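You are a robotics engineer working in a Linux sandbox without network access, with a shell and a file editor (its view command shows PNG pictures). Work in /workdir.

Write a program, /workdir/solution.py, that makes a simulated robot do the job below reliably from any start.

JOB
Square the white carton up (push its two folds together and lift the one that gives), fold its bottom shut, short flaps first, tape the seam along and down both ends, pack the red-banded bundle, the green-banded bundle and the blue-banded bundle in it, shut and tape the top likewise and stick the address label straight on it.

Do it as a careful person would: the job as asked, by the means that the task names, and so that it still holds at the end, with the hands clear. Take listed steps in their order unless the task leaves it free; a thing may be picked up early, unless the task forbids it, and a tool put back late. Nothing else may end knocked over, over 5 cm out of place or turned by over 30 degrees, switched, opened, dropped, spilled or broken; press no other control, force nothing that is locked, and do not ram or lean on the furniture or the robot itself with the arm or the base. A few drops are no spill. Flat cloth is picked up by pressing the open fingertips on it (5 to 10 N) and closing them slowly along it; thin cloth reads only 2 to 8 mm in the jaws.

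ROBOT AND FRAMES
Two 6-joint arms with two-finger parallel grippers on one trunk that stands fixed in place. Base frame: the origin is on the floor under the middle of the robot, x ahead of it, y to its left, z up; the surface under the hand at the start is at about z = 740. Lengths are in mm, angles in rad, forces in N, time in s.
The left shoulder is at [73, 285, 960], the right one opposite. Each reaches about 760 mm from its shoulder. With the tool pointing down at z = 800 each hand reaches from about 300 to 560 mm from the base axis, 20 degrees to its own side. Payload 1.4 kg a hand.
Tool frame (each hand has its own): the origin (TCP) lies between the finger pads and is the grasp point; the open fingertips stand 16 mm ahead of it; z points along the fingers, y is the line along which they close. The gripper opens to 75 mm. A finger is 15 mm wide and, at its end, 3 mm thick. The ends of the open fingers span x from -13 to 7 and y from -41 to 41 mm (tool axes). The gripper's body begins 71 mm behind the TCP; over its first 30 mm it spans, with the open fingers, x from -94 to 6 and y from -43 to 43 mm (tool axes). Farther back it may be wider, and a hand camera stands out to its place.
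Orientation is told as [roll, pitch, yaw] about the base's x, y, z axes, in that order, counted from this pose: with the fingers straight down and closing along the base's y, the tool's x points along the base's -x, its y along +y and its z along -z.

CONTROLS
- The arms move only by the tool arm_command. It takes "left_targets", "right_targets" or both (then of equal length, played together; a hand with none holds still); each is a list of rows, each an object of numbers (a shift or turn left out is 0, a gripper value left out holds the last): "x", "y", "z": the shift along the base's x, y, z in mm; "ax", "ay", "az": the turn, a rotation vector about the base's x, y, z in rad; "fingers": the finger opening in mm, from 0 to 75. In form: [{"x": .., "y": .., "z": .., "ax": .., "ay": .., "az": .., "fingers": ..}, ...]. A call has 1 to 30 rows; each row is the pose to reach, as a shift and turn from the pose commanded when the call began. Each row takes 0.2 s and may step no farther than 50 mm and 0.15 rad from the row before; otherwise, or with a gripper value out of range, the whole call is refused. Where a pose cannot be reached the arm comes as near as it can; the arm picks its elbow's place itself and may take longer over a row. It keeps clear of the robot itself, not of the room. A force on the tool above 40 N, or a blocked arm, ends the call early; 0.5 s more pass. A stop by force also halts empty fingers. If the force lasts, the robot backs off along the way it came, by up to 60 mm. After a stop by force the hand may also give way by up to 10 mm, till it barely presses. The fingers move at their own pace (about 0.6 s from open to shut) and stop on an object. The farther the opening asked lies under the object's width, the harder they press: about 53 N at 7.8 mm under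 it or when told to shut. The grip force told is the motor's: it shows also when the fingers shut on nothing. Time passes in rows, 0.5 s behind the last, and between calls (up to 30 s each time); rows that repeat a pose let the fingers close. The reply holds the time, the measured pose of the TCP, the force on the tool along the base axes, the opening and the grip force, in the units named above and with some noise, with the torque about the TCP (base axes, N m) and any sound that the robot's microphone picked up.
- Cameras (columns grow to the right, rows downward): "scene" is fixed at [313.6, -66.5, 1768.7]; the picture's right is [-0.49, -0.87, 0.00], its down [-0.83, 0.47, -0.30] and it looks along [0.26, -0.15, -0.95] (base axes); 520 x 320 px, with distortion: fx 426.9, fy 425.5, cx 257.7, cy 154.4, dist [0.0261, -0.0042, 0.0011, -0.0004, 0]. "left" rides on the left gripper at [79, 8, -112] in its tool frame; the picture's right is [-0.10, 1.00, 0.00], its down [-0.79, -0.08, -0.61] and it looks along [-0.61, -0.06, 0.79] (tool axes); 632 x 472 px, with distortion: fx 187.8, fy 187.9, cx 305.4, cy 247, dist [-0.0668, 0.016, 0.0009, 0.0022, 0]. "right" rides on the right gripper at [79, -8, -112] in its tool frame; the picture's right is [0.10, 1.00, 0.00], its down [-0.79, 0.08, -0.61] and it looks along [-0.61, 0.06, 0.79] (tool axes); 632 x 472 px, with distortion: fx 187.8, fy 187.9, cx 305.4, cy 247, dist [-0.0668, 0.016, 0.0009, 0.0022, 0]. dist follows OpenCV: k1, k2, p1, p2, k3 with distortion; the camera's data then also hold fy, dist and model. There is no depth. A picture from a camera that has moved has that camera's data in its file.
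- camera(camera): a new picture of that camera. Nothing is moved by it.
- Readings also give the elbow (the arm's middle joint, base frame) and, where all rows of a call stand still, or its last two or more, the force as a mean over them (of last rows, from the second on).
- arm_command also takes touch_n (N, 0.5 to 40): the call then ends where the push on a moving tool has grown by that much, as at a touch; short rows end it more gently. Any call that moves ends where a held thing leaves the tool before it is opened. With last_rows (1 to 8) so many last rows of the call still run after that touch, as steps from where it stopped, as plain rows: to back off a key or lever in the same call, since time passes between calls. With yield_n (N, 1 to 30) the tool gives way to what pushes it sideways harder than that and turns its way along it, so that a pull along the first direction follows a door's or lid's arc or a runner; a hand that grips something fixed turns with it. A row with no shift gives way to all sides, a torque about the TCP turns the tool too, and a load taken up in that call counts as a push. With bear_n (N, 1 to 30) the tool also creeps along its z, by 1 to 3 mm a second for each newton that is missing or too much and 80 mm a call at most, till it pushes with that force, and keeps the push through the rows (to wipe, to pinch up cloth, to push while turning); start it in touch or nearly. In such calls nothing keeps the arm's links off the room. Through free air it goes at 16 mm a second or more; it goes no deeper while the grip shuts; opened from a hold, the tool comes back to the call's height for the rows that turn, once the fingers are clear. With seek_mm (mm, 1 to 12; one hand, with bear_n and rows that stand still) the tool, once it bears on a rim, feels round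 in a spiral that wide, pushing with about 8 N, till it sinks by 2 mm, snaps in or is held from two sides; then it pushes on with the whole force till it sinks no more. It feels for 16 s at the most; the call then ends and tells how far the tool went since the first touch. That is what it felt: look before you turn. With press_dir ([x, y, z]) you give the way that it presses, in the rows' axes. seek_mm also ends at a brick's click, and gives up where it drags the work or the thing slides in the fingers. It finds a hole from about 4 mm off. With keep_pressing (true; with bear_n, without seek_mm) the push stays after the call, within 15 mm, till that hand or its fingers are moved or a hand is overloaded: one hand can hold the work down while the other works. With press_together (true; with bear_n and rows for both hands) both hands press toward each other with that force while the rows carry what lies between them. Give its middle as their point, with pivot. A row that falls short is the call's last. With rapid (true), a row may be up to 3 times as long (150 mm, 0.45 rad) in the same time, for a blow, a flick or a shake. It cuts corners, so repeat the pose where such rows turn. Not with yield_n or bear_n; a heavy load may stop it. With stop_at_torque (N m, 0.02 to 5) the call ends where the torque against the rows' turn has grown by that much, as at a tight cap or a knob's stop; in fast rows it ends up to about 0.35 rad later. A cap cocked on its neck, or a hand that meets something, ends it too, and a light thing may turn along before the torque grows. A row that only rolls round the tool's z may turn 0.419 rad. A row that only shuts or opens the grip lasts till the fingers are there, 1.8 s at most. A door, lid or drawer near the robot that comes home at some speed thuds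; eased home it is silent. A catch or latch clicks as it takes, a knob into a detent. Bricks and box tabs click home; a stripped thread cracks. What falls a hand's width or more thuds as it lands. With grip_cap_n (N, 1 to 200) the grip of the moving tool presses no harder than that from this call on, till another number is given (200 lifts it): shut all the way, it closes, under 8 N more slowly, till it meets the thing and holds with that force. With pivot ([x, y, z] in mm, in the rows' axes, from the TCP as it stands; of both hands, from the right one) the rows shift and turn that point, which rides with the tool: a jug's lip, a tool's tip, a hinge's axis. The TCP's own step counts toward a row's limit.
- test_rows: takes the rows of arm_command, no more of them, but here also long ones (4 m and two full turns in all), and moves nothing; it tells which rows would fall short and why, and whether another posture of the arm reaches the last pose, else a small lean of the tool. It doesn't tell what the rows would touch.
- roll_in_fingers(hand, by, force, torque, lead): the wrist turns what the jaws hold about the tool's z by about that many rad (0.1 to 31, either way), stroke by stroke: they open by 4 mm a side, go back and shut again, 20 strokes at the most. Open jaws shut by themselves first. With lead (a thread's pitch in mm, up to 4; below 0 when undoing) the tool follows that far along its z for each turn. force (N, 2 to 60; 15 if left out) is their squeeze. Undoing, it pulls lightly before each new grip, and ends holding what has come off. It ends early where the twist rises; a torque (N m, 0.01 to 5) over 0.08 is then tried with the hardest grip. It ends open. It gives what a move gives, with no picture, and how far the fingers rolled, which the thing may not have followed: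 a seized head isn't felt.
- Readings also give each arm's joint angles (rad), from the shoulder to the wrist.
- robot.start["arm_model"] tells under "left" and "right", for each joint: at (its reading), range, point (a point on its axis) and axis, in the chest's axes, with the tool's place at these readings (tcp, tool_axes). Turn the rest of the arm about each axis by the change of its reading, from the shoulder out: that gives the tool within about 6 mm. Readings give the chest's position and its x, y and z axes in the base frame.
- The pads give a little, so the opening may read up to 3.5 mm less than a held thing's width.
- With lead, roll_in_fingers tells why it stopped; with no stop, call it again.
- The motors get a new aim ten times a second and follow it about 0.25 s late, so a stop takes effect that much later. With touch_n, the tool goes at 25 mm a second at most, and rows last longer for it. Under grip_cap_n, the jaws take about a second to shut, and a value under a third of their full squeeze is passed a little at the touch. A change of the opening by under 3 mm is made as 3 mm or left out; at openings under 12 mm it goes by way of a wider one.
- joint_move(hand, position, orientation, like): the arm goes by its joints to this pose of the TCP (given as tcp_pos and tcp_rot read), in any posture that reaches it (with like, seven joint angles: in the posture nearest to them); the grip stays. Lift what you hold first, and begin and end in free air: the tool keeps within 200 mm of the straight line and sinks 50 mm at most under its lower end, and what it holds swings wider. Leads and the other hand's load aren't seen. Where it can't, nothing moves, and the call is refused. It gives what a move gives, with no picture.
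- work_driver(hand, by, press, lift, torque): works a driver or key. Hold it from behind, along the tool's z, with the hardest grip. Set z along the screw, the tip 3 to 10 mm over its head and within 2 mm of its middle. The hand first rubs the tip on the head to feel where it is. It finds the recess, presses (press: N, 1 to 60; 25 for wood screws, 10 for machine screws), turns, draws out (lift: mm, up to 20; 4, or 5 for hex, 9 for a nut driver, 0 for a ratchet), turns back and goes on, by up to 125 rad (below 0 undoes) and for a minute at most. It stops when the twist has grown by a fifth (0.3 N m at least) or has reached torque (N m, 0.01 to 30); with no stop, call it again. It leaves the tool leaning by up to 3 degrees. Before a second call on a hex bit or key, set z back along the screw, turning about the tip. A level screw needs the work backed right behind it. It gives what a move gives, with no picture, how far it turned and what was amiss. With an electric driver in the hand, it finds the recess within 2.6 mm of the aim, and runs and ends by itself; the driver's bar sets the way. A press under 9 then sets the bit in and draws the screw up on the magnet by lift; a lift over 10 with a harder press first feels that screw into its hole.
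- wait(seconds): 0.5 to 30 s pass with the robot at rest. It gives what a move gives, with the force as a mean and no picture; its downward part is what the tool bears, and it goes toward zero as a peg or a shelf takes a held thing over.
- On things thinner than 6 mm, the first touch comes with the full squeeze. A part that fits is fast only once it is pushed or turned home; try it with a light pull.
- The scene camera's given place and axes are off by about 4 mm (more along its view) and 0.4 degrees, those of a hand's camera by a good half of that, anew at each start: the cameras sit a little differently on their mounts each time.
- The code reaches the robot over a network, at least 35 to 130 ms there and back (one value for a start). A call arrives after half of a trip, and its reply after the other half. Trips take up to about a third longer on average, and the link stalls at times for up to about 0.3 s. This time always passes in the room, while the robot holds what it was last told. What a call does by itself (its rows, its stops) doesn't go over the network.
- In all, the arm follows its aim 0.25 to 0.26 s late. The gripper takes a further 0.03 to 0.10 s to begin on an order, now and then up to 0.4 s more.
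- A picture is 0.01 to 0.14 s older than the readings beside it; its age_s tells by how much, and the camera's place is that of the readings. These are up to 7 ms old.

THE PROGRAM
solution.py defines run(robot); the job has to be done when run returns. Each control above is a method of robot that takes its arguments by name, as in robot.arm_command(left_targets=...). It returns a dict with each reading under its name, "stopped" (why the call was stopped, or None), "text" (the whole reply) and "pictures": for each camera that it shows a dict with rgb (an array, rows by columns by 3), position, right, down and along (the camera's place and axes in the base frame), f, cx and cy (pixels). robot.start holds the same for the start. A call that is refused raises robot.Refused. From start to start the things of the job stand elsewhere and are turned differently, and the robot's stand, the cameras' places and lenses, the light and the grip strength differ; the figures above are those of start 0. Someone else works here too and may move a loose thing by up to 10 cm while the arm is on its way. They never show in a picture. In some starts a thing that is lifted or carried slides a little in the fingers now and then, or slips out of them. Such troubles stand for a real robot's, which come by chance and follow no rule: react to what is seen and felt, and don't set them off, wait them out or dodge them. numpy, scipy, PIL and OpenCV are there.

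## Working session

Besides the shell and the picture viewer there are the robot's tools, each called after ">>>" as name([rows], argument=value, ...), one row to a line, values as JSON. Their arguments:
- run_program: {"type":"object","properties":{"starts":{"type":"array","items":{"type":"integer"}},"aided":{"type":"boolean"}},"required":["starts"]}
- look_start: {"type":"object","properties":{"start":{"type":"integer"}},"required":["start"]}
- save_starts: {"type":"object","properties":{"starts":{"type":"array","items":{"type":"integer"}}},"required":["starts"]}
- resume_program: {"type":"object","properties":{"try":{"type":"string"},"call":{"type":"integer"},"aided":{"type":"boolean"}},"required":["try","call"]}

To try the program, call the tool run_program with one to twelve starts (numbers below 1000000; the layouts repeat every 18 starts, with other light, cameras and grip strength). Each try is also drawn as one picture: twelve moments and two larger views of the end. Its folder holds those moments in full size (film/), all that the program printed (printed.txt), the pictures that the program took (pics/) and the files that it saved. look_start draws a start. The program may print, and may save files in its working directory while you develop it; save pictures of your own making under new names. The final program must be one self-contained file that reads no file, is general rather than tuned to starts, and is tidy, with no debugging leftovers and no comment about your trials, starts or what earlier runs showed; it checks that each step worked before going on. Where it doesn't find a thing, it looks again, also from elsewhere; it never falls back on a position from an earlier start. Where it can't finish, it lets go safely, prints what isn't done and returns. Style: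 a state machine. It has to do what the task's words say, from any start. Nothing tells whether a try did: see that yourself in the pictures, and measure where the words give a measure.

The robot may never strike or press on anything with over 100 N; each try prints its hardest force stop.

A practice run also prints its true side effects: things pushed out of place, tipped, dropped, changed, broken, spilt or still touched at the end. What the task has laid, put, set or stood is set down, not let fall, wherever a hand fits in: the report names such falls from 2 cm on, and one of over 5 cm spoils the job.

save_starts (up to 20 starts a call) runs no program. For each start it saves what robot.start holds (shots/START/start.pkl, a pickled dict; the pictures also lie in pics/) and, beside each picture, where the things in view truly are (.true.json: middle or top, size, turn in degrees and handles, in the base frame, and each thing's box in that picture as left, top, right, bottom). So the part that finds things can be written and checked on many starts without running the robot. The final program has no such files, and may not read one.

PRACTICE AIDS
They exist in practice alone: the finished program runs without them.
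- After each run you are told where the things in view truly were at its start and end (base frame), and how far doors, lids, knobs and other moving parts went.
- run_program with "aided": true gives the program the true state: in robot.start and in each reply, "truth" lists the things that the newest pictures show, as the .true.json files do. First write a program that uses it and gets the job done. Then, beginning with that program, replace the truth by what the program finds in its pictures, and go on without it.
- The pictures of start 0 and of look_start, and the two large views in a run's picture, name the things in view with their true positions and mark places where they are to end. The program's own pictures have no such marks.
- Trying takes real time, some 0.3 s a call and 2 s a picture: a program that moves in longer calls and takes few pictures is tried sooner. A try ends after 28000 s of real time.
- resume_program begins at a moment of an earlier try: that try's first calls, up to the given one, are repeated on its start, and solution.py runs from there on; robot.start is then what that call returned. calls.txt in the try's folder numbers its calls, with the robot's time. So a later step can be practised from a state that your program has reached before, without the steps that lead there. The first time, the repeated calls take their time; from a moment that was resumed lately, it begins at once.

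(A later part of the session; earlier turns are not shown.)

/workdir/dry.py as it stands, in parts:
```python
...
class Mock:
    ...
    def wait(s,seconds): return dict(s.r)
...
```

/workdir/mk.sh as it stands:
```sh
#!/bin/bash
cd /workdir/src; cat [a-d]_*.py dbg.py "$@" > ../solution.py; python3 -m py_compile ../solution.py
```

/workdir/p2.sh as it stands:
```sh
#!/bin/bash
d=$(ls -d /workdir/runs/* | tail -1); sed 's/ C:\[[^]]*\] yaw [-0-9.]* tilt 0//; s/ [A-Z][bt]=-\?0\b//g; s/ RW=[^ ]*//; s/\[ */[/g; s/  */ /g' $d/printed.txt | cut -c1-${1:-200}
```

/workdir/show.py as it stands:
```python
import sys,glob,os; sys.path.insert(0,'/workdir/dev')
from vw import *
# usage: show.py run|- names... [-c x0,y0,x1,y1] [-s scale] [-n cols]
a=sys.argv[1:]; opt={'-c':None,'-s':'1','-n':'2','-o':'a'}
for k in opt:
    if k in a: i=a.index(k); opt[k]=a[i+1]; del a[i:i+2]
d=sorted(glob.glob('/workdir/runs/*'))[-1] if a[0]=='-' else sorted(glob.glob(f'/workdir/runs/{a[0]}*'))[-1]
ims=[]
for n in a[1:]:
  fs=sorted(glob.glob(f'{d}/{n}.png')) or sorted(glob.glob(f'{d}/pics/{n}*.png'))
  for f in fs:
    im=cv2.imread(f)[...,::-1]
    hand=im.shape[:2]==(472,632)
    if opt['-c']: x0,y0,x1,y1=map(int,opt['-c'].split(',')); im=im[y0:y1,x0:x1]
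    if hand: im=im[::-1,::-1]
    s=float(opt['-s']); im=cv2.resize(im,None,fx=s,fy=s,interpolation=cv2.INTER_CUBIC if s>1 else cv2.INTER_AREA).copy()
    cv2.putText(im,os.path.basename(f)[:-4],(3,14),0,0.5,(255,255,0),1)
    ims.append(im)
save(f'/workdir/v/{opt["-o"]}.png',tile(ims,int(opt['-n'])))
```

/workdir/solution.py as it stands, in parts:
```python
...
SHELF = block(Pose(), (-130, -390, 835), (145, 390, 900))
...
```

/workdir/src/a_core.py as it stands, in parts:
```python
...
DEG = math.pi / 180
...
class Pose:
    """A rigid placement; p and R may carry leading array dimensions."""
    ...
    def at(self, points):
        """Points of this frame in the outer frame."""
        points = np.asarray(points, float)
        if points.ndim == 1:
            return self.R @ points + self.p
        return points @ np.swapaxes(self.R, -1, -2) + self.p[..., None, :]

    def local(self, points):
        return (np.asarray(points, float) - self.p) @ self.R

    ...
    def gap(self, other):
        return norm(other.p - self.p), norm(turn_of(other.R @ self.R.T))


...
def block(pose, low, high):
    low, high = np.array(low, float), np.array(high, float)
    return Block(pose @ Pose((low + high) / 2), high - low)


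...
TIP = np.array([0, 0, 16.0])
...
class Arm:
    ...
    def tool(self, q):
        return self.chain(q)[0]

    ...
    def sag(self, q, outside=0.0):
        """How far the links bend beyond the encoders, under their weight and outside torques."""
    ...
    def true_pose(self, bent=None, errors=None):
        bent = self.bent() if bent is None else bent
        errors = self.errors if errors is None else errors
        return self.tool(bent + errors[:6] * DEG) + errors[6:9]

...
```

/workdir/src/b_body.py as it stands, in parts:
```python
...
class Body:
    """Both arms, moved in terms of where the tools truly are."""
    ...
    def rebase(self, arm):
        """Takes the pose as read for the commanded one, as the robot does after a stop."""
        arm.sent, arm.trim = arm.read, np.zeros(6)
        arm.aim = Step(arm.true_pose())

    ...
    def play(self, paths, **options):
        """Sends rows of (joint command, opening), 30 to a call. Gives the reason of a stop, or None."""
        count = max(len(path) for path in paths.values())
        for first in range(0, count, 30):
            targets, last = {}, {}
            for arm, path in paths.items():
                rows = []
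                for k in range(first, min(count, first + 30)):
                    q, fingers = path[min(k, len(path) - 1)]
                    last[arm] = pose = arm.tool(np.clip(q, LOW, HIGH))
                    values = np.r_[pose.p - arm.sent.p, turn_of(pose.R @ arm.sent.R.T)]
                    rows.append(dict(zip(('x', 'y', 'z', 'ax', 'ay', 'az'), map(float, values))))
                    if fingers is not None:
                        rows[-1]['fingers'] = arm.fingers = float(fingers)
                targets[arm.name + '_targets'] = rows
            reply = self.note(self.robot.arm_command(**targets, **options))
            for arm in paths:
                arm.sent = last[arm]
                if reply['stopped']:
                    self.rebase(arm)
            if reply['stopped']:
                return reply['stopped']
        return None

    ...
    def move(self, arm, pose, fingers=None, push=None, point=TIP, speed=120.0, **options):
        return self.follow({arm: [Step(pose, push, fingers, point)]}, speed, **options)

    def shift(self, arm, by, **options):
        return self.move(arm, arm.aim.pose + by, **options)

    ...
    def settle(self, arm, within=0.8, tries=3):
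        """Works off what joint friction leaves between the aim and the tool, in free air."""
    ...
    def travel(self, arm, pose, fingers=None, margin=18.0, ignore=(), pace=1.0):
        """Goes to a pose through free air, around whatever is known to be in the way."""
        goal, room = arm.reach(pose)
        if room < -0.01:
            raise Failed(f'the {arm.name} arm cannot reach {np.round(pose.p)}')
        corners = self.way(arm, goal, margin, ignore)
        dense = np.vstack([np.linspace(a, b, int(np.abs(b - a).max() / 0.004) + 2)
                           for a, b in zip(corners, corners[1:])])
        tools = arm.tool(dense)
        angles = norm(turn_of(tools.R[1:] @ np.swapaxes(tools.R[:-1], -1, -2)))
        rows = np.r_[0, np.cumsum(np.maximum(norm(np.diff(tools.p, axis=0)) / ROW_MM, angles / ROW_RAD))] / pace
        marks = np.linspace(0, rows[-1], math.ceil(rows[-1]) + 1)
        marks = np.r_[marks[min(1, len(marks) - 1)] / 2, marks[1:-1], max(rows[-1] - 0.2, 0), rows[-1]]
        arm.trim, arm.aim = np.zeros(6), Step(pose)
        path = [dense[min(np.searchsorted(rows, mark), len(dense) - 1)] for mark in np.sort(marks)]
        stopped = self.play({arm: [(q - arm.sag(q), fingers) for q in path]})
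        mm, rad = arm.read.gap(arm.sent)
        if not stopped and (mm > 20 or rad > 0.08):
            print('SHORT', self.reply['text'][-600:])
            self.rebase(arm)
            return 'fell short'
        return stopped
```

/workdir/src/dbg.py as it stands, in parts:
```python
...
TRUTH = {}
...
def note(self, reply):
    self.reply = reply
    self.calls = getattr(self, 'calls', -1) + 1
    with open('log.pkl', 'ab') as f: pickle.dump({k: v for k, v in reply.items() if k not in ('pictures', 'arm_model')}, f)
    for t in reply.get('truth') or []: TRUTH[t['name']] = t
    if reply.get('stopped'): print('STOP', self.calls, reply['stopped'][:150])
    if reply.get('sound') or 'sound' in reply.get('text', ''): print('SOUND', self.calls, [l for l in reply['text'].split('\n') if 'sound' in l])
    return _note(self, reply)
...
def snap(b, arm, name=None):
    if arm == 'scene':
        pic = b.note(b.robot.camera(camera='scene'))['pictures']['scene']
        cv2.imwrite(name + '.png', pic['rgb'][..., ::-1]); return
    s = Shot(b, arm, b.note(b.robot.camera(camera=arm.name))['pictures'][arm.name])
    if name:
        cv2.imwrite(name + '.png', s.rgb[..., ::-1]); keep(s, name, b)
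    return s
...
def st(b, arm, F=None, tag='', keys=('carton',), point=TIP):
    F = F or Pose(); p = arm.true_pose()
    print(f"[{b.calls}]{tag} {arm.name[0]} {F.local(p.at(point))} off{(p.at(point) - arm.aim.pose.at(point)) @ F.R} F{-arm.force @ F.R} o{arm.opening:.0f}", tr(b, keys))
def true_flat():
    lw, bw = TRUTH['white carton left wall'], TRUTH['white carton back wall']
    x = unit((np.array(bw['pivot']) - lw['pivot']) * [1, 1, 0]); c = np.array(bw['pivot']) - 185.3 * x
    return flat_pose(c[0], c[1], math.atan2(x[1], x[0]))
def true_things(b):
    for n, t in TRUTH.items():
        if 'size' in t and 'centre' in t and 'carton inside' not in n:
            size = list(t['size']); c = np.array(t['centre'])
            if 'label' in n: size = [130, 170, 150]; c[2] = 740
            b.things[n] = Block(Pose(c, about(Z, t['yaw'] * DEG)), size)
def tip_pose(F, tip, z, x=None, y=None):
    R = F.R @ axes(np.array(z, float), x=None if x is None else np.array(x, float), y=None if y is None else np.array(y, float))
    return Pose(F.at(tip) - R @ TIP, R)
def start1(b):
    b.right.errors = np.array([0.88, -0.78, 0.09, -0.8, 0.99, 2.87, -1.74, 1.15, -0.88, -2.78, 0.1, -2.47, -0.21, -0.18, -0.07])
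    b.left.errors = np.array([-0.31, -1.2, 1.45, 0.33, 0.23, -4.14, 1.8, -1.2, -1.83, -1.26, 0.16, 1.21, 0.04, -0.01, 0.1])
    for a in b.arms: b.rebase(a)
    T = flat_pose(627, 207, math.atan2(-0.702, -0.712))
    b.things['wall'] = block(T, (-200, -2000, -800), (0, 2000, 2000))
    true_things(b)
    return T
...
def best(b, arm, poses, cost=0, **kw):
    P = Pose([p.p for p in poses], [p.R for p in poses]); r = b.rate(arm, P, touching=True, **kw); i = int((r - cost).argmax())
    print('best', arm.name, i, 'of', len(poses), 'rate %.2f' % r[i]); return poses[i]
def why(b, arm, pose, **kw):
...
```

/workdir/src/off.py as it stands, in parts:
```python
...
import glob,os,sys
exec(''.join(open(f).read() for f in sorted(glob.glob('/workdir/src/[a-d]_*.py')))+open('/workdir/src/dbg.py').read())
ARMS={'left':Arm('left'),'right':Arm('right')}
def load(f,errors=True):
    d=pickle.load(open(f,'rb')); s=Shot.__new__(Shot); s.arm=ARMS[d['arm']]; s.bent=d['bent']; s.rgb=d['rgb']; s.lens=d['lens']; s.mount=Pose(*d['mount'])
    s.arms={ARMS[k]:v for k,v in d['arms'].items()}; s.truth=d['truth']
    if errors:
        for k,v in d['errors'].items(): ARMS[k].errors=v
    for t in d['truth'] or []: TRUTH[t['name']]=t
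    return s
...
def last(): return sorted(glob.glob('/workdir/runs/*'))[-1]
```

```bash
cd /workdir; python3 - <<'EOF'
import re
s=open('src/b_body.py').read()
s=s.replace("""            for arm in paths:
                arm.sent = last[arm]
                if reply['stopped']:
                    self.rebase(arm)
            if reply['stopped']:
                return reply['stopped']
""","""            stopped = reply['stopped'] or next((key for key in reply if 'out of reach' in key), None)
            for arm in paths:
                arm.sent = last[arm]
                if stopped:
                    self.rebase(arm)
            if stopped:
                return stopped
""")
s=s.replace("""        stopped = self.play({arm: [(q - arm.sag(q), fingers) for q in path]})
        mm, rad = arm.read.gap(arm.sent)
        if not stopped and (mm > 20 or rad > 0.08):
            print('SHORT', self.reply['text'][-600:])
            self.rebase(arm)
            return 'fell short'
        return stopped
""","""        return self.play({arm: [(q - arm.sag(q), fingers) for q in path]})
""")
open('src/b_body.py','w').write(s)
s=open('src/dbg.py').read()
s=s.replace("    if reply.get('sound')","    for k in reply:\n        if 'out of reach' in k: print('SHORT', self.calls, k[:5], reply[k])\n    if reply.get('sound')")
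open('src/dbg.py','w').write(s)
EOF
cat > src/e12.py <<'EOF'
def run(robot):
    b = Body(robot); T = start1(b); L, R = b.left, b.right
    b.travel(L, L.tool([0.5, 0.2, 1.6, 0.9, 1.57, 0])); snap(b, L)
    C = true_flat(); true_things(b); x, y = C.R[:, 0], C.R[:, 1]
    b.things['carton'] = block(C, (-185, -127, 0), (185, 127, 12))
    A = np.arange(0, 6.28, 0.3)
    PR = best(b, R, [tip_pose(C, (10, 25, 11), (-.15, 0, -1), y=(math.cos(a), math.sin(a), 0)) for a in A], np.abs(np.sin(A)), opening=0, ignore=('carton',))
    b.travel(R, PR + 40 * Z, 0); b.move(R, PR, speed=50); b.move(R, PR, push=-5 * Z, speed=50)
    b.move(R, PR, push=-5 * Z + 2.5 * y, speed=50)
    b.move(R, PR + 66 * y, push=-5 * Z + 2.5 * y, speed=50); st(b, R, C, 'drag')
    b.move(R, R.true_pose(), push=-8 * Z, speed=50); st(b, R, C, 'hold')
    C = true_flat(); x, y = C.R[:, 0], C.R[:, 1]; b.things['carton'] = block(C, (-185, -127, 0), (185, 127, 12))
    PL = best(b, L, [tip_pose(C, (58, -127, 2.2), (0, 1, -1), y=sg * Z) for sg in (1, -1)], opening=0, ignore=('carton',))
    why(b, L, PL, opening=0)
    b.travel(L, PL + -20 * y + 40 * Z, 0); snap(b, L, 'l0')
    b.move(L, PL + -8 * y + 3 * Z, speed=50); b.move(L, PL + -8 * y, push=-.6 * Z, speed=30); st(b, L, C, 'down')
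    b.move(L, PL, push=1.5 * y, speed=20); st(b, L, C, 'in'); snap(b, L, 'l2')
    for dy, dz in ((2, 4), (5, 9), (15, 14), (35, 14)):
        b.move(L, PL + dy * y + dz * Z, push=1.2 * y + 0.5 * Z, speed=20); st(b, L, C, 'up'); snap(b, L, f'l3{dy:02d}')
    b.move(L, PL + 58 * y + 10 * Z + -55 * x, push=0.7 * y + 0.5 * Z - 0.5 * x, speed=30); st(b, L, C, 'side')
    b.move(L, PL + 58 * y + 3 * Z + -55 * x, speed=40)
    b.move(L, PL + 58 * y + 3 * Z + -55 * x, push=-8 * Z + y, speed=40); st(b, L, C, 'pin'); snap(b, L, 'l4')
    b.move(R, R.aim.pose + 50 * Z)
    C = true_flat(); x = C.R[:, 0]; t = math.tan(35 * DEG)
    PR = best(b, R, [tip_pose(C, (186, -25, 1.7), (-t, l, -1), y=sg * X) for sg in (1, -1) for l in (0, -.15)], opening=0, ignore=('carton',))
    b.travel(R, PR + 10 * x + 40 * Z, 0); b.move(R, PR + 7 * x + 2 * Z, speed=50); b.move(R, PR + 7 * x + -3 * Z, speed=20); st(b, R, C)
    b.move(R, PR + -2 * Z, push=-3 * x, speed=20); st(b, R, C); snap(b, R, 'r0')
    for th in (4, 8, 15, 25, 40, 60, 75, 90):
        a = th * DEG; d = x * math.cos(a) + Z * math.sin(a); n = Z * math.cos(a) - x * math.sin(a)
        b.move(R, PR + 151 * (d - x) + -min(th, 40) / 4 * Z, push=-3 * d * max(0, 1 - th / 60) + 1.5 * n, speed=40); st(b, R, C, th)
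        if th in (15, 60, 90): snap(b, L, f'l5{th}'); snap(b, R, f'r{th}')
    for k in range(3):
        b.shift(R, 25 * x, speed=40); st(b, R, C, 'back')
    b.note(robot.wait(seconds=10)); st(b, R, C, 'wait'); print(' ' * 2500)
EOF
./mk.sh e12.py; python3 dry.py 013 0 2>&1 | cut -c1-60 | grep -v '^\['
```

```text
best right 10 of 21 rate 1.00
best left 1 of 2 rate -0.65
why left {'room': 0.13, 'shelf': -13, 'base': 24} [ 1.1  0.7
best right 3 of 4 rate 0.71
                                                            
```

>>> resume_program(try="013_start1", call=30, aided=true)

```text
start 1: the program ran to its end; ended at 113 s after 50 calls; force stops 0; side effects: order carton right bottom is still touched; picture: runs/018_start1/film.png
truly, at the start (base frame, mm): red-banded bundle middle [689.0, 39.0, 757.0], turned 144.0 degrees; white carton inside top [359.0, -190.0, 818.0], turned -107.0 degrees; green-banded bundle middle [497.0, -15.0, 757.0], turned 33.0 degrees; blue-banded bundle middle [592.0, -75.0, 757.0], turned -135.0 degrees; address label middle [763.0, -82.0, 815.0], turned -155.0 degrees; white carton left bottom flap middle [331.0, -145.0, 748.0], turned to 0.0 degrees (shut 90.0, open 0.0); white carton front bottom flap middle [317.0, -177.0, 742.0], turned to 0.0 degrees (shut 90.0, open 0.0); white carton left wall middle [412.0, -169.0, 748.0], turned to 2.0 degrees (shut 90.0, open 0.0); white carton back bottom flap middle [274.0, -321.0, 751.0], turned to 0.0 degrees (shut 90.0, open 0.0); white carton back wall middle [359.0, -346.0, 751.0], turned to 178.0 degrees (shut 90.0, open 0.0); white carton left top flap middle [494.0, -193.0, 748.0], turned to 0.0 degrees (shut 90.0, open 0.0); white carton front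 top flap middle [487.0, -228.0, 742.0], turned to 0.0 degrees (shut 90.0, open 0.0); white carton back top flap middle [444.0, -372.0, 751.0], turned to 0.0 degrees (shut 90.0, open 0.0); red tape gun middle [199.0, -571.0, 769.0], turned -15.0 degrees; carton leaflet middle [647.0, -493.0, 873.0], turned -129.0 degrees
truly, at the end (base frame, mm): white carton middle [543.0, -111.0, 742.0], turned -117.0 degrees; red-banded bundle middle [712.0, 69.0, 757.0], turned 155.0 degrees; white carton inside top [504.0, -90.0, 818.0], turned -117.0 degrees; green-banded bundle middle [547.0, 78.0, 757.0], turned 52.0 degrees; blue-banded bundle middle [681.0, -2.0, 757.0], turned -112.0 degrees; address label middle [763.0, -82.0, 815.0], turned -155.0 degrees; white carton back bottom flap middle [397.0, -204.0, 751.0], turned to -0.9 degrees (shut 90.0, open 0.0); white carton right bottom flap middle [384.0, -237.0, 745.0], turned to 1.2 degrees (shut 90.0, open 0.0); white carton front bottom flap middle [464.0, -71.0, 742.0], turned to 0.0 degrees (shut 90.0, open 0.0); white carton back wall middle [476.0, -244.0, 751.0], turned to 178.0 degrees (shut 90.0, open 0.0); white carton left bottom flap middle [483.0, -41.0, 748.0], turned to 0.1 degrees (shut 90.0, open 0.0); white carton back top flap middle [555.0, -284.0, 751.0], turned to 0.1 degrees (shut 90.0, open 0.0); white carton left wall middle [559.0, -79.0, 748.0], turned to 2.0 degrees (shut 90.0, open 0.0); white carton front top flap middle [623.0, -150.0, 742.0], turned to 0.3 degrees (shut 90.0, open 0.0); white carton left top flap middle [635.0, -117.0, 748.0], turned to 0.0 degrees (shut 90.0, open 0.0); carton leaflet middle [647.0, -493.0, 873.0], turned -129.0 degrees
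truly, parts that move: white carton left bottom flap turns from 90 (shut) to 0 (open) degrees: 0 at the start, 0 to 0.1 on the way, 0.1 at the end; white carton front bottom flap turns from 90 (shut) to 0 (open) degrees: 0 at the start, 0 to 0 on the way, 0 at the end; white carton left wall turns from 90 (shut) to 0 (open) degrees: 2 at the start, 2 to 2.1 on the way, 2 at the end; white carton back bottom flap turns from 90 (shut) to 0 (open) degrees: 0 at the start, -1.6 to 0.5 on the way, -0.9 at the end; white carton back wall turns from 90 (shut) to 0 (open) degrees: 178 at the start, 177.9 to 178 on the way, 178 at the end; white carton left top flap turns from 90 (shut) to 0 (open) degrees: 0 at the start, 0 to 0.1 on the way, 0 at the end; white carton front top flap turns from 90 (shut) to 0 (open) degrees: 0 at the start, 0 to 0.3 on the way, 0.3 at the end; white carton back top flap turns from 90 (shut) to 0 (open) degrees: 0 at the start, 0 to 0.2 on the way, 0.1 at the end
```

```bash
cd /workdir; ./p2.sh
```

```text
best right 10 of 21 rate 1.00
[7]drag r [12. 101.8 9.9] off[2. 10.8 -1.1] F[-2.5 4.9 -4.9] o0 BW=178@[383,-328,749] LW=2@[491,-137,749]
[8]hold r [11.5 102.2 10.9] off[-0.5 0.3 0.9] F[1.7 -0.5 -7.8] o0 BW=178@[383,-328,749] LW=2@[491,-137,749]
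best left 0 of 2 rate 0.33
why left {'room': 1.04, 'shelf': 7, 'base': 24} [1.3 1. 1.7 -0.1 2.1 -0.9]
[12]down l [56. -135.5 4.1] off[-2. -0.5 1.9] F[2.7 1.9 -2.7] o0 BW=178@[383,-328,749] LW=2@[491,-137,749]
[13]in l [56.5 -127.3 6. ] off[-1.5 -0.3 3.8] F[1.1 2.1 0.8] o0 BW=178@[383,-328,749] LW=2@[491,-137,749]
[15]up l [56.3 -127.2 6.2] off[-1.7 -2.2 0. ] F[-0.3 3.3 0.8] o0 BW=178@[383,-328,749] LW=2@[491,-137,749]
[17]up l [56.5 -127. 7.3] off[-1.5 -5. -3.9] F[-3.6 1.1 3.1] o0 BW=178@[383,-328,749] LW=2@[492,-137,749]
[19]up l [57.4 -124.4 8.5] off[-0.6 -12.4 -7.7] F[0.6 4.8 0.5] o0 BW=178@[387,-331,749] Bb=-2 LW=2@[493,-138,749]
[21]up l [63.5 -109.2 7.4] off[5.5 -17.2 -8.8] F[-0.1 5.2 1. ] o0 BW=178@[406,-341,749] Bb=-2 LW=2@[502,-143,749]
[23]side l [31.8 -91.1 1.9] off[28.8 -22.1 -10.3] F[-4.9 7.8 -1.3] o0 BW=178@[421,-343,749] Bb=-1 LW=2@[523,-148,749]
[25]pin l [34.1 -90.7 3.1] off[31.1 -21.7 -2.1] F[-1.5 11.1 -12.3] o0 BW=178@[422,-344,749] Bb=-1 LW=2@[523,-148,749]
best right 2 of 4 rate 1.00
[30] r [195.6 -21.1 0.1] off[2.6 3.9 1.4] F[-0.8 2.6 -1.4] o0 BW=178@[424,-344,749] Bb=-1 LW=2@[524,-148,749]
[31] r [179.2 -23.4 5.1] off[-6.8 1.6 5.4] F[-0.4 -0.6 0.2] o0 BW=178@[425,-344,749] Bb=-1 LW=2@[525,-147,749]
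[33]4 r [177.8 -22.9 16.9] off[-7.8 2.1 5.6] F[-0.1 -2.6 1.8] o0 BW=178@[426,-342,759] Bb=-1 C:[543, -111, 745] yaw -117.0 tilt 1 LW=2@[525,-146,753]
[34]8 r [175.8 -23.3 26.4] off[-8.7 1.7 5.7] F[0.3 -1.2 0.8] o0 BW=178@[426,-343,749] Bb=-1 LW=2@[525,-146,749] Rb=1
[35]15 r [175.1 -24.5 39.9] off[-5.7 0.5 2.9] F[0.6 0.6 -0.7] o0 BW=178@[426,-343,749] Bb=-1 LW=2@[525,-146,749] Rb=1
[38]25 r [166.1 -24.1 62.5] off[-5.8 0.9 3.2] F[-0.9 0.3 1.3] o0 BW=178@[426,-343,749] Bb=-1 LW=2@[525,-146,749] Rb=1
[39]40 r [145.1 -24. 92.4] off[-5.6 1. 3.6] F[-0. -2.4 1.5] o0 BW=178@[426,-343,749] Bb=-1 LW=2@[525,-146,749] Rb=1
[40]60 r [107.4 -22. 126. ] off[-3.1 3. 3.6] F[0.1 -0.5 1. ] o0 BW=178@[426,-343,749] Bb=-1 LW=2@[525,-146,749] Rb=1
[43]75 r [70. -25.8 139.6] off[-4.1 -0.8 2. ] F[-0.5 -0.6 2.1] o0 BW=178@[426,-343,749] Bb=-1 LW=2@[525,-146,749] Rb=1
[44]90 r [32.3 -23.6 147.9] off[-2.7 1.4 5.2] F[-1.9 2.6 2.5] o0 BW=178@[426,-343,749] Bb=-1 LW=2@[525,-146,749] Rb=1
[47]back r [59.7 -20.6 141.7] off[-0.3 4.4 -1. ] F[-1.3 2.1 0.1] o0 BW=178@[426,-343,749] Bb=-1 LW=2@[525,-146,749]
[48]back r [86.1 -20.2 142. ] off[1.1 4.8 -0.7] F[0.6 -0.5 0.1] o0 BW=178@[426,-343,749] Bb=-1 LW=2@[525,-146,749]
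[49]back r [110.4 -19.6 141.6] off[0.4 5.4 -1.1] F[0.9 -1.8 -0.6] o0 BW=178@[426,-343,749] Bb=-1 LW=2@[525,-146,749]
[50]wait r [110.9 -20.2 141.6] off[0.9 4.8 -1.1] F[0.1 -1.6 0.9] o0 BW=178@[426,-343,749] Bb=-1 LW=2@[525,-146,749]
 
```

```bash
cd /workdir; cat >> src/dbg.py <<'EOF'
import base64, zlib
BASE, STATE = 0, None
def plain(o, top=False):
    if isinstance(o, Arm) and not top: return ('@arm', o.name)
    if isinstance(o, (Body, np.random.Generator)) and not top: return ('@body',)
    if o is SHELF: return ('@shelf',)
    if type(o).__name__ in globals() and hasattr(o, '__dict__') and isinstance(globals()[type(o).__name__], type):
        return ('@', type(o).__name__, {k: plain(v) for k, v in o.__dict__.items() if k not in ('robot', 'reply', 'random', 'rgb')})
    if isinstance(o, dict): return ('@d', [(plain(k), plain(v)) for k, v in o.items()])
    if isinstance(o, list): return [plain(v) for v in o]
    if isinstance(o, tuple): return ('@t', [plain(v) for v in o])
    return o
def unplain(o, b):
    if isinstance(o, list): return [unplain(v, b) for v in o]
    if not isinstance(o, tuple): return o
    if o[0] == '@arm': return getattr(b, o[1])
    if o[0] == '@body': return b
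    if o[0] == '@shelf': return SHELF
    if o[0] == '@t': return tuple(unplain(v, b) for v in o[1])
    if o[0] == '@d': return {unplain(k, b): unplain(v, b) for k, v in o[1]}
    c = globals()[o[1]]; x = c.__new__(c); x.__dict__.update({k: unplain(v, b) for k, v in o[2].items()}); return x
MEMO = {}
def dump(b):
    with open('state.pkl', 'ab') as f:
        pickle.dump((BASE + b.calls, pickle.dumps(dict(arms=[plain(a, True) for a in b.arms], things=plain(b.things), memo=plain(MEMO), truth=TRUTH))), f)
def restore(b):
    s = pickle.loads(zlib.decompress(base64.b64decode(STATE)))
    for a, d in zip(b.arms, s['arms']): a.__dict__.update(unplain(d, b).__dict__)
    b.things = unplain(s['things'], b); MEMO.update(unplain(s['memo'], b)); TRUTH.update({**s['truth'], **TRUTH}); dump(b)
def _wrap(f):
    def g(self, *a, **k):
        dump(self); r = f(self, *a, **k); dump(self); return r
    return g
Body.play = _wrap(Body.play)
EOF
sed -i 's/print(f"\[{b.calls}\]{tag}/print(f"[{BASE + b.calls}]{tag}/; s/print(.STOP., self.calls/print("STOP", BASE + self.calls/; s/print(.SHORT., self.calls/print("SHORT", BASE + self.calls/; s/print(.SOUND., self.calls/print("SOUND", BASE + self.calls/' src/dbg.py
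cat > mk.py <<'EOF'
"""mk.py eN.py [RUN CALL]: builds solution.py, with the state of an earlier run at a call"""
import sys,glob,pickle,zlib,base64,py_compile,os
os.chdir('/workdir/src'); a=sys.argv[1:]
s=''.join(open(f).read() for f in sorted(glob.glob('[a-d]_*.py'))+['dbg.py',a[0]])
if len(a)>1:
    d=sorted(glob.glob(f'/workdir/runs/{a[1]}*'))[-1]; n=int(a[2]); best=None; s+=f'\nBASE = {n}\n'
    if os.path.exists(d+'/state.pkl'):
        f=open(d+'/state.pkl','rb')
        while True:
            try: k,v=pickle.load(f)
            except EOFError: break
            if k<=n: best=(k,v)
        print('state of call',best[0]); s+=f'STATE = {base64.b64encode(zlib.compress(best[1]))!r}\n'
open('../solution.py','w').write(s); py_compile.compile('../solution.py',doraise=True)
EOF
printf '#!/bin/bash\npython3 /workdir/mk.py "$@"\n' > mk.sh
python3 - <<'EOF'
s=open('/workdir/src/e12.py').read()
i=s.index("    for dy, dz in")
s=s[:i]+"""    MEMO.update(C=C, PL=PL)
    b.move(L, PL + 2 * y + 4 * Z, push=1.2 * y + 0.5 * Z, speed=20); st(b, L, C, 'up')
    for dy, dz in ((4, 9), (4, 14), (4, 20), (4, 26), (4, 32), (6, 40), (8, 50)):
        b.move(L, PL + dy * y + dz * Z, push=1.2 * y + 0.5 * Z, speed=20); st(b, L, C, 'up')
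        print({k[13:]: v['now'] for k, v in TRUTH.items() if 'now' in v and 'bottom' in k})
    snap(b, L, 'l3'); snap(b, R, 'r3'); print(' ' * 2500)
"""
open('/workdir/src/e13.py','w').write(s)
EOF
./mk.sh e13.py 013 30;  python3 dry.py 013 0 2>&1 | cut -c1-60 | grep -v '^\[' | tail -3
```

```text
{'front bottom flap': 0.0, 'left bottom flap': 0.1, 'back bo
{'front bottom flap': 0.0, 'left bottom flap': 0.1, 'back bo
                                                            
```

>>> resume_program(try="013_start1", call=30, aided=true)

```text
start 1: the program ran to its end; ended at 75 s after 24 calls; force stops 0; side effects: order carton back is still touched; picture: runs/019_start1/film.png
truly, at the start (base frame, mm): red-banded bundle middle [689.0, 39.0, 757.0], turned 144.0 degrees; white carton inside top [359.0, -190.0, 818.0], turned -107.0 degrees; green-banded bundle middle [497.0, -15.0, 757.0], turned 33.0 degrees; blue-banded bundle middle [592.0, -75.0, 757.0], turned -135.0 degrees; address label middle [763.0, -82.0, 815.0], turned -155.0 degrees; white carton left bottom flap middle [331.0, -145.0, 748.0], turned to 0.0 degrees (shut 90.0, open 0.0); white carton front bottom flap middle [317.0, -177.0, 742.0], turned to 0.0 degrees (shut 90.0, open 0.0); white carton left wall middle [412.0, -169.0, 748.0], turned to 2.0 degrees (shut 90.0, open 0.0); white carton back bottom flap middle [274.0, -321.0, 751.0], turned to 0.0 degrees (shut 90.0, open 0.0); white carton back wall middle [359.0, -346.0, 751.0], turned to 178.0 degrees (shut 90.0, open 0.0); white carton left top flap middle [494.0, -193.0, 748.0], turned to 0.0 degrees (shut 90.0, open 0.0); white carton front top flap middle [487.0, -228.0, 742.0], turned to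 0.0 degrees (shut 90.0, open 0.0); white carton back top flap middle [444.0, -372.0, 751.0], turned to 0.0 degrees (shut 90.0, open 0.0); red tape gun middle [199.0, -571.0, 769.0], turned -15.0 degrees; carton leaflet middle [647.0, -493.0, 873.0], turned -129.0 degrees
truly, at the end (base frame, mm): white carton middle [512.0, -104.0, 742.0], turned -119.0 degrees; red-banded bundle middle [705.0, 57.0, 757.0], turned 146.0 degrees; white carton inside top [472.0, -82.0, 819.0], turned -119.0 degrees; green-banded bundle middle [547.0, 78.0, 757.0], turned 51.0 degrees; blue-banded bundle middle [656.0, -5.0, 757.0], turned -119.0 degrees; address label middle [763.0, -82.0, 815.0], turned -155.0 degrees; white carton back bottom flap middle [361.0, -192.0, 751.0], turned to 0.1 degrees (shut 90.0, open 0.0); white carton back wall middle [439.0, -235.0, 751.0], turned to 178.0 degrees (shut 90.0, open 0.0); white carton back top flap middle [517.0, -278.0, 751.0], turned to -0.7 degrees (shut 90.0, open 0.0); white carton front top flap middle [589.0, -147.0, 743.0], turned to 1.2 degrees (shut 90.0, open 0.0); white carton left wall middle [528.0, -73.0, 748.0], turned to 2.0 degrees (shut 90.0, open 0.0); white carton left top flap middle [603.0, -114.0, 749.0], turned to -0.8 degrees (shut 90.0, open 0.0); white carton front bottom flap middle [434.0, -61.0, 742.0], turned to 0.0 degrees (shut 90.0, open 0.0); white carton left bottom flap middle [454.0, -32.0, 748.0], turned to 0.1 degrees (shut 90.0, open 0.0); label feeder middle [774.0, -106.0, 777.0], turned -155.0 degrees; carton leaflet middle [647.0, -493.0, 873.0], turned -129.0 degrees
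truly, parts that move: white carton left bottom flap turns from 90 (shut) to 0 (open) degrees: 0 at the start, 0 to 0.1 on the way, 0.1 at the end; white carton front bottom flap turns from 90 (shut) to 0 (open) degrees: 0 at the start, 0 to 0 on the way, 0 at the end; white carton left wall turns from 90 (shut) to 0 (open) degrees: 2 at the start, 2 to 2 on the way, 2 at the end; white carton back bottom flap turns from 90 (shut) to 0 (open) degrees: 0 at the start, -7.8 to 0.5 on the way, 0.1 at the end; white carton back wall turns from 90 (shut) to 0 (open) degrees: 178 at the start, 178 to 178 on the way, 178 at the end; white carton left top flap turns from 90 (shut) to 0 (open) degrees: 0 at the start, -0.8 to 0.1 on the way, -0.8 at the end; white carton front top flap turns from 90 (shut) to 0 (open) degrees: 0 at the start, 0 to 1.2 on the way, 1.2 at the end; white carton back top flap turns from 90 (shut) to 0 (open) degrees: 0 at the start, -0.7 to 0.2 on the way, -0.7 at the end
```

```bash
cd /workdir; ./p2.sh; python3 show.py - l3 r3
```

```text
best right 10 of 21 rate 1.00
[37]drag r [12.1 102.6 10. ] off[2.1 11.6 -1. ] F[-2.2 4.7 -4.7] o0 BW=178@[385,-330,749] LW=2@[492,-138,749]
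[38]hold r [11.5 102.9 10.9] off[-0.6 0.3 0.9] F[1.4 -0.2 -7.8] o0 BW=178@[385,-330,749] LW=2@[492,-138,749]
best left 0 of 2 rate 0.37
why left {'room': 1.03, 'shelf': 7, 'base': 24} [1.3 1. 1.6 -0.1 2.1 -0.9]
[42]down l [55.5 -136. 4.2] off[-2.5 -1. 2. ] F[-1.9 -0.4 -0.3] o0 BW=178@[385,-330,749] LW=2@[492,-138,749]
[43]in l [56.2 -126.9 5.7] off[-1.8 0.1 3.5] F[-0.8 1.8 -0.7] o0 BW=178@[385,-331,749] LW=2@[492,-138,749]
[45]up l [56.2 -127. 5.7] off[-1.8 -2. -0.5] F[1.5 3.3 -1.3] o0 BW=178@[385,-331,749] LW=2@[492,-138,749]
[46]up l [56.2 -126.7 6.4] off[-1.8 -3.7 -4.8] F[-0.2 2.9 0.9] o0 BW=178@[385,-331,749] LW=2@[492,-138,749]
{'front bottom flap': 0.0, 'left bottom flap': 0.1, 'back bottom flap': 0.1, 'right bottom flap': -0.1}
[47]up l [55.9 -126.9 10. ] off[-2.1 -3.9 -6.2] F[-0.6 1.6 1.6] o0 BW=178@[385,-331,749] Bb=-3 LW=2@[492,-138,749]
{'front bottom flap': 0.0, 'left bottom flap': 0.1, 'back bottom flap': -2.6, 'right bottom flap': -0.1}
[48]up l [55.8 -126.3 14.2] off[-2.2 -3.3 -8. ] F[-1.9 -0.1 3.8] o0 BW=178@[385,-331,749] Bb=-5 LW=2@[492,-138,749]
{'front bottom flap': 0.0, 'left bottom flap': 0.1, 'back bottom flap': -5.0, 'right bottom flap': -0.1}
[49]up l [55.7 -126.6 18. ] off[-2.3 -3.6 -10.2] F[-1.8 0.2 3. ] o0 BW=178@[386,-331,749] Bb=-7 C:[511, -103, 742] yaw -119.0 tilt 1 Ft=1 LW=2@[492,-138,750]
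{'front bottom flap': 0.0, 'left bottom flap': 0.1, 'back bottom flap': -6.8, 'right bottom flap': -0.1}
[50]up l [55.6 -127.4 22.9] off[-2.4 -4.4 -11.3] F[-3.1 -1.8 3.4] o0 BW=178@[386,-331,750] Bb=-8 Bt=-1 C:[511, -103, 743] yaw -119.0 tilt 1 Ft=1 LW=2@[492,-138,750] Lt=-1 Rt=1
{'front bottom flap': 0.0, 'left bottom flap': 0.1, 'back bottom flap': -7.8, 'right bottom flap': -0.1}
[51]up l [59.5 -117.9 44.6] off[1.5 3.1 2.4] F[-0.4 -0.8 1.6] o0 BW=178@[386,-331,749] Bt=-1 Ft=1 LW=2@[492,-139,749] Lt=-1 Rt=1
{'front bottom flap': 0.0, 'left bottom flap': 0.1, 'back bottom flap': 0.1, 'right bottom flap': -0.1}
[52]up l [58.8 -113.2 57.4] off[0.8 5.8 5.2] F[-0.2 0.5 1.4] o0 BW=178@[386,-331,749] Bt=-1 Ft=1 LW=2@[492,-139,749] Lt=-1 Rt=1
{'front bottom flap': 0.0, 'left bottom flap': 0.1, 'back bottom flap': 0.1, 'right bottom flap': -0.1}
 
```

View /workdir/v/a.png

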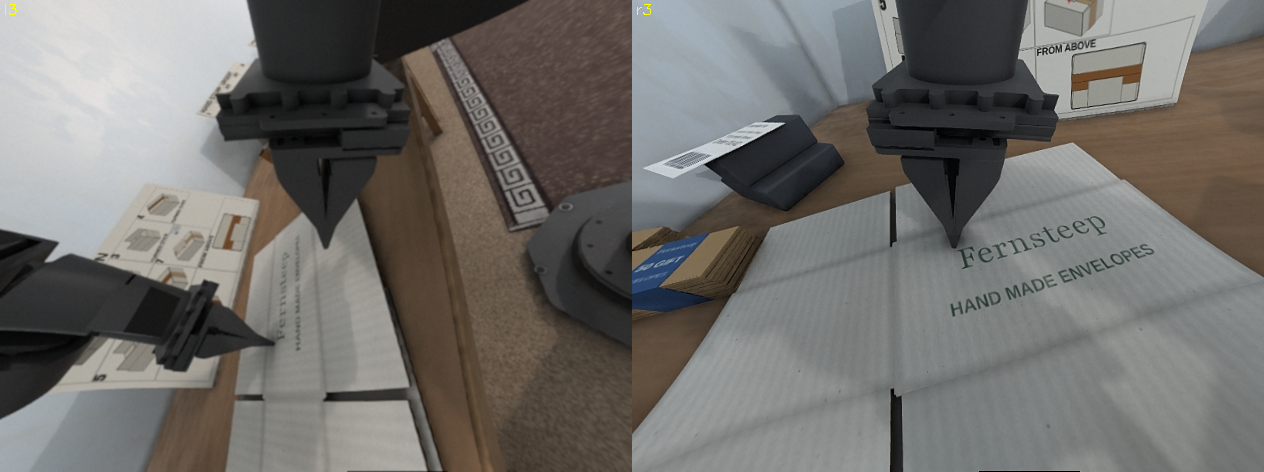

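```bash
cd /workdir; cat > src/e14.py <<'EOF'
def run(robot):
    b = Body(robot); restore(b); L, R = b.left, b.right
    C, PL = MEMO['C'], MEMO['PL']; x, y = C.R[:, 0], C.R[:, 1]
    P = R.aim.pose; b.move(R, P + 10 * Z); b.move(R, P + 10 * Z + -50 * y + 25 * x); b.move(R, P + -50 * y + 25 * x, speed=40)
    b.move(R, R.aim.pose, push=-12 * Z, speed=40); st(b, R, C, 'hold')
    def tip(p): return Pose(C.at(p) - PL.R @ TIP, PL.R)
    for k in range(9):
        p = C.local(L.true_pose().at(TIP)); a = math.atan2(p[2] - 6, -50.5 - p[1]) + (8 if k < 3 else 12) * DEG
        if a > 70 * DEG: break
        n = y * math.sin(a) + Z * math.cos(a); d = y * math.cos(a) - Z * math.sin(a)
        b.move(L, tip((58, -50.5 - 72 * math.cos(a), 6 + 72 * math.sin(a))), push=n * min(1.5 + k, 3) + 1.5 * d, speed=30); st(b, L, C, 'arc')
    snap(b, L, 'l0')
    for a, r in ((50, 55), (40, 35), (20, 20)):
        a *= DEG; n = y * math.sin(a) + Z * math.cos(a); d = y * math.cos(a) - Z * math.sin(a)
        b.move(L, tip((58 - (72 - r), -50.5 - r * math.cos(a), 6 + r * math.sin(a))), push=n * 1.0 + 1.0 * d, speed=30); st(b, L, C, 'in')
    b.move(L, tip((5, -68, 5)), speed=30); b.move(L, tip((5, -68, 5)), push=-10 * Z, speed=30); st(b, L, C, 'pin'); snap(b, L, 'l1')
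    b.move(R, R.aim.pose + 60 * Z); st(b, L, C, 'free'); snap(b, R, 'r1'); print(' ' * 2500)
EOF
./mk.sh e14.py 019 45;  python3 dry.py 019 15 2>&1 | cut -c1-60 | tail -3
```

```text
state of call 45
[59]pin l [ -18.5 -135.6  -76.1] off[-23.5 -67.6 -81.1] F[ 1
[61]free l [ -18.5 -135.6  -76.1] off[-23.5 -67.6 -81.1] F[ 
                                                            
```

>>> resume_program(try="019_start1", call=45, aided=true)

```text
start 1: the program ran to its end; ended at 92 s after 22 calls; force stops 0; side effects: order carton back is still touched; order carton back bottom is still touched; picture: runs/020_start1/film.png
truly, at the start (base frame, mm): red-banded bundle middle [689.0, 39.0, 757.0], turned 144.0 degrees; white carton inside top [359.0, -190.0, 818.0], turned -107.0 degrees; green-banded bundle middle [497.0, -15.0, 757.0], turned 33.0 degrees; blue-banded bundle middle [592.0, -75.0, 757.0], turned -135.0 degrees; address label middle [763.0, -82.0, 815.0], turned -155.0 degrees; white carton left bottom flap middle [331.0, -145.0, 748.0], turned to 0.0 degrees (shut 90.0, open 0.0); white carton front bottom flap middle [317.0, -177.0, 742.0], turned to 0.0 degrees (shut 90.0, open 0.0); white carton left wall middle [412.0, -169.0, 748.0], turned to 2.0 degrees (shut 90.0, open 0.0); white carton back bottom flap middle [274.0, -321.0, 751.0], turned to 0.0 degrees (shut 90.0, open 0.0); white carton back wall middle [359.0, -346.0, 751.0], turned to 178.0 degrees (shut 90.0, open 0.0); white carton left top flap middle [494.0, -193.0, 748.0], turned to 0.0 degrees (shut 90.0, open 0.0); white carton front top flap middle [487.0, -228.0, 742.0], turned to 0.0 degrees (shut 90.0, open 0.0); white carton back top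 flap middle [444.0, -372.0, 751.0], turned to 0.0 degrees (shut 90.0, open 0.0); red tape gun middle [199.0, -571.0, 769.0], turned -15.0 degrees; carton leaflet middle [647.0, -493.0, 873.0], turned -129.0 degrees
truly, at the end (base frame, mm): white carton middle [535.0, -111.0, 742.0], turned -122.0 degrees; red-banded bundle middle [710.0, 63.0, 757.0], turned 153.0 degrees; white carton inside top [497.0, -88.0, 819.0], turned -122.0 degrees; green-banded bundle middle [547.0, 78.0, 757.0], turned 51.0 degrees; blue-banded bundle middle [678.0, -10.0, 757.0], turned -109.0 degrees; address label middle [763.0, -82.0, 815.0], turned -155.0 degrees; white carton back wall middle [455.0, -238.0, 751.0], turned to 178.0 degrees (shut 90.0, open 0.0); white carton back bottom flap middle [380.0, -191.0, 750.0], turned to 0.4 degrees (shut 90.0, open 0.0); white carton right bottom flap middle [365.0, -223.0, 744.0], turned to -0.0 degrees (shut 90.0, open 0.0); white carton back top flap middle [531.0, -285.0, 750.0], turned to 0.2 degrees (shut 90.0, open 0.0); white carton front bottom flap middle [460.0, -64.0, 742.0], turned to 0.0 degrees (shut 90.0, open 0.0); white carton left wall middle [554.0, -81.0, 749.0], turned to 2.0 degrees (shut 90.0, open 0.0); white carton front top flap middle [610.0, -158.0, 742.0], turned to 0.1 degrees (shut 90.0, open 0.0); white carton left bottom flap middle [482.0, -36.0, 749.0], turned to 0.1 degrees (shut 90.0, open 0.0); white carton left top flap middle [626.0, -127.0, 749.0], turned to 0.1 degrees (shut 90.0, open 0.0); label feeder middle [774.0, -106.0, 777.0], turned -155.0 degrees
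truly, parts that move: white carton left bottom flap turns from 90 (shut) to 0 (open) degrees: 0 at the start, 0 to 0.1 on the way, 0.1 at the end; white carton front bottom flap turns from 90 (shut) to 0 (open) degrees: 0 at the start, 0 to 0 on the way, 0 at the end; white carton left wall turns from 90 (shut) to 0 (open) degrees: 2 at the start, 2 to 2 on the way, 2 at the end; white carton back bottom flap turns from 90 (shut) to 0 (open) degrees: 0 at the start, -12.3 to 0.5 on the way, 0.4 at the end; white carton back wall turns from 90 (shut) to 0 (open) degrees: 178 at the start, 178 to 178 on the way, 178 at the end; white carton left top flap turns from 90 (shut) to 0 (open) degrees: 0 at the start, 0 to 0.1 on the way, 0.1 at the end; white carton front top flap turns from 90 (shut) to 0 (open) degrees: 0 at the start, 0 to 0.1 on the way, 0.1 at the end; white carton back top flap turns from 90 (shut) to 0 (open) degrees: 0 at the start, 0 to 0.2 on the way, 0.2 at the end
```

```bash
cd /workdir; ./p2.sh; python3 show.py - l0 l1 r1 -n 3 -s 0.7
```

```text
[49]hold r [39.6 -15.3 11.4] off[1.4 4.4 1.4] F[0.3 -1.4 -12. ] o0 BW=178@[387,-332,744] Bb=-1 LW=2@[493,-139,751]
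[50]arc l [56.6 -125.4 11.4] off[-1.4 -3.7 -5.5] F[-0.8 2.9 2.5] o0 BW=178@[387,-332,744] Bb=-4 LW=2@[493,-139,751]
[51]arc l [56.3 -124.8 15. ] off[-1.7 -3.9 -6.1] F[0.1 3.4 4.5] o0 BW=178@[387,-332,744] Bb=-7 LW=2@[493,-139,751]
[52]arc l [55.8 -124.7 16.7] off[-2.2 -4.6 -7.8] F[0.5 3.8 3.1] o0 BW=178@[387,-332,745] Bb=-9 LW=2@[493,-139,751]
[53]arc l [55.6 -124.2 19.8] off[-2.4 -6.1 -11.1] F[-0.2 4.1 5.5] o0 BW=178@[387,-332,746] Bb=-11 LW=2@[493,-139,751]
[54]arc l [55.7 -123.8 21.7] off[-2.3 -6.8 -12. ] F[-0.5 4.1 4.8] o0 BW=178@[387,-332,747] Bb=-12 LW=2@[493,-139,750]
[55]arc l [55.5 -123.6 22. ] off[-2.5 -7.4 -13.4] F[0.5 3.6 5. ] o0 BW=178@[387,-332,747] Bb=-12 LW=2@[493,-139,750]
[56]arc l [55.5 -123.8 21.7] off[-2.5 -7.7 -13.9] F[0.1 3.1 4.5] o0 BW=178@[387,-332,747] Bb=-12 LW=2@[493,-139,750]
[57]arc l [55.5 -123.7 21.8] off[-2.5 -7.4 -13.7] F[-0.1 2.8 3.8] o0 BW=178@[387,-332,747] Bb=-12 LW=2@[493,-139,750]
[58]arc l [55.5 -123.7 21.9] off[-2.5 -7.5 -13.6] F[0.2 3.2 5. ] o0 BW=178@[387,-332,747] Bb=-12 LW=2@[493,-139,750]
[60]in l [44.5 -113.6 18.8] off[3.5 -27.7 -29.3] F[-1.2 6.4 3.4] o0 BW=178@[395,-330,748] Bb=-10 LW=2@[509,-142,749]
[61]in l [41.6 -112.4 5.7] off[20.6 -35. -22.8] F[-1.1 10.7 -1.9] o0 BW=178@[396,-330,748] Bb=-1 LW=2@[513,-144,749]
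[62]in l [41.5 -110.8 1.8] off[35.5 -41.5 -11.1] F[-4.2 14.8 -5.9] o0 BW=178@[397,-331,748] LW=2@[514,-145,749]
SHORT 64 left row 15 (row 15: the arm would meet the other arm; short by 5.0 mm and 0.017 rad)
[64]pin l [40. -110. -2.] off[0. 0. 0.] F[-3.7 19. -19.8] o0 BW=178@[397,-331,748] LW=2@[514,-145,749]
SHORT 66 right row 1 (row 1: the arm would meet the other arm; short by 24.0 mm and 0.035 rad)
[66]free l [40. -109.9 -1.9] off[-0. 0. 0.1] F[-4.1 18.2 -19.1] o0 BW=178@[397,-331,748] LW=2@[514,-145,749]
 
```

View /workdir/v/a.png

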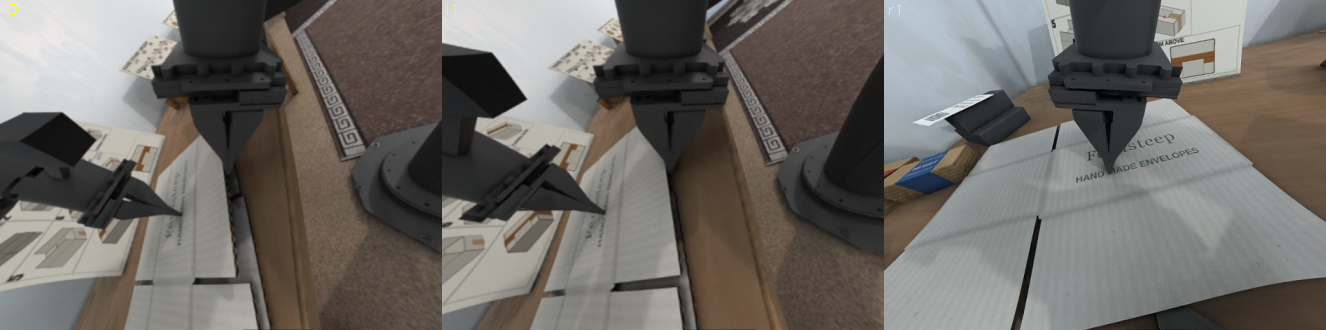

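```bash
cd /workdir; cat > src/e15.py <<'EOF'
def run(robot):
    b = Body(robot); restore(b); L, R = b.left, b.right
    C = true_flat(); x, y = C.R[:, 0], C.R[:, 1]; b.things['carton'] = block(C, (-185, -127, 0), (185, 127, 12))
    t = math.tan(20 * DEG)
    PL = best(b, L, [tip_pose(C, (-48, -126, 6.5), (l, t, -1), y=sg * Y) for sg in (1, -1) for l in (0, .15)], opening=0, ignore=('carton',))
    why(b, L, PL, opening=0)
    b.travel(L, PL + -10 * y + 40 * Z, 0); snap(b, L, 'l0')
    b.move(L, PL + -7 * y, speed=50); b.settle(L, 1.5); st(b, L, C, 'down')
    b.move(L, PL, push=2 * y, speed=20); st(b, L, C, 'in')
    b.move(L, PL + -3 * Z, push=2.5 * y - 4 * Z, speed=20); st(b, L, C, 'pin')
    b.move(L, PL + -3 * Z, push=1.5 * y - 12 * Z, speed=20); st(b, L, C, 'pin'); snap(b, L, 'l1')
    b.move(R, R.true_pose() + 50 * Z)
    C = true_flat(); x = C.R[:, 0]; t = math.tan(35 * DEG)
    PR = best(b, R, [tip_pose(C, (184, -110, 1.7), (-t, l, -1), y=sg * X) for sg in (1, -1) for l in (0, -.15, -.3, -.5)], opening=0, ignore=('carton',)); why(b, R, PR, opening=0)
    MEMO.update(C=C, PL=PL, PR=PR)
    b.travel(R, PR + 10 * x + 40 * Z, 0); b.move(R, PR + 7 * x + 2 * Z, speed=50); b.move(R, PR + 7 * x + -3 * Z, speed=20); st(b, R, C)
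    b.move(R, PR + -2 * Z, push=-4 * x, speed=20); st(b, R, C); snap(b, R, 'r0')
    for th in (3, 6, 10, 15, 25, 40, 60, 75, 90):
        a = th * DEG; d = x * math.cos(a) + Z * math.sin(a); n = Z * math.cos(a) - x * math.sin(a)
        b.move(R, PR + 151 * (d - x) + -min(th, 40) / 4 * Z, push=-4 * d * max(0, 1 - th / 70) + 2 * n, speed=40); st(b, R, C, th)
        if th in (15, 60, 90): snap(b, L, f'l5{th}'); snap(b, R, f'r{th}')
    for k in range(3):
        b.shift(R, 25 * x, speed=40); st(b, R, C, 'back')
    b.note(robot.wait(seconds=10)); st(b, R, C, 'wait'); print(' ' * 2500)
EOF
./mk.sh e15.py 019 38;  python3 dry.py 019 8 2>&1 | cut -c1-100 | grep -v '^\['
```

```text
state of call 38
best left 0 of 4 rate 1.00
why left {'room': 0.93, 'base': 30} [ 1.   0.9  1.5  0.4  1.7 -1.1]
Traceback (most recent call last):
  File "/workdir/dry.py", line 45, in <module>
    runpy.run_path('/workdir/solution.py')['run'](Mock(st))
    ~~~~~~~~~~~~~~~~~~~~~~~~~~~~~~~~~~~~~~~~~~~~~^^^^^^^^^^
  File "/workdir/solution.py", line 759, in run
    b.travel(L, PL + -10 * y + 40 * Z, 0); snap(b, L, 'l0')
    ~~~~~~~~^^^^^^^^^^^^^^^^^^^^^^^^^^^^^
  File "/workdir/solution.py", line 472, in travel
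    return self.play({arm: [(q - arm.sag(q), fingers) for q in path]})
           ~~~~~~~~~^^^^^^^^^^^^^^^^^^^^^^^^^^^^^^^^^^^^^^^^^^^^^^^^^^
  File "/workdir/solution.py", line 750, in g
    dump(self); r = f(self, *a, **k); dump(self); return r
                    ~^^^^^^^^^^^^^^^
  File "/workdir/solution.py", line 326, in play
    reply = self.note(self.robot.arm_command(**targets, **options))
                      ~~~~~~~~~~~~~~~~~~~~~~^^^^^^^^^^^^^^^^^^^^^^
  File "/workdir/dry.py", line 21, in arm_command
    assert np.linalg.norm(p-pl)<=50 and Rot.from_matrix(R@Rl.T).magnitude()<=.15,('step',np.linalg.n
           ^^^^^^^^^^^^^^^^^^^^^^^^^^^^^^^^^^^^^^^^^^^^^^^^^^^^^^^^^^^^^^^^^^^^^
AssertionError: ('step', np.float64(326.72304193062945), 1.5957244561112363)
```

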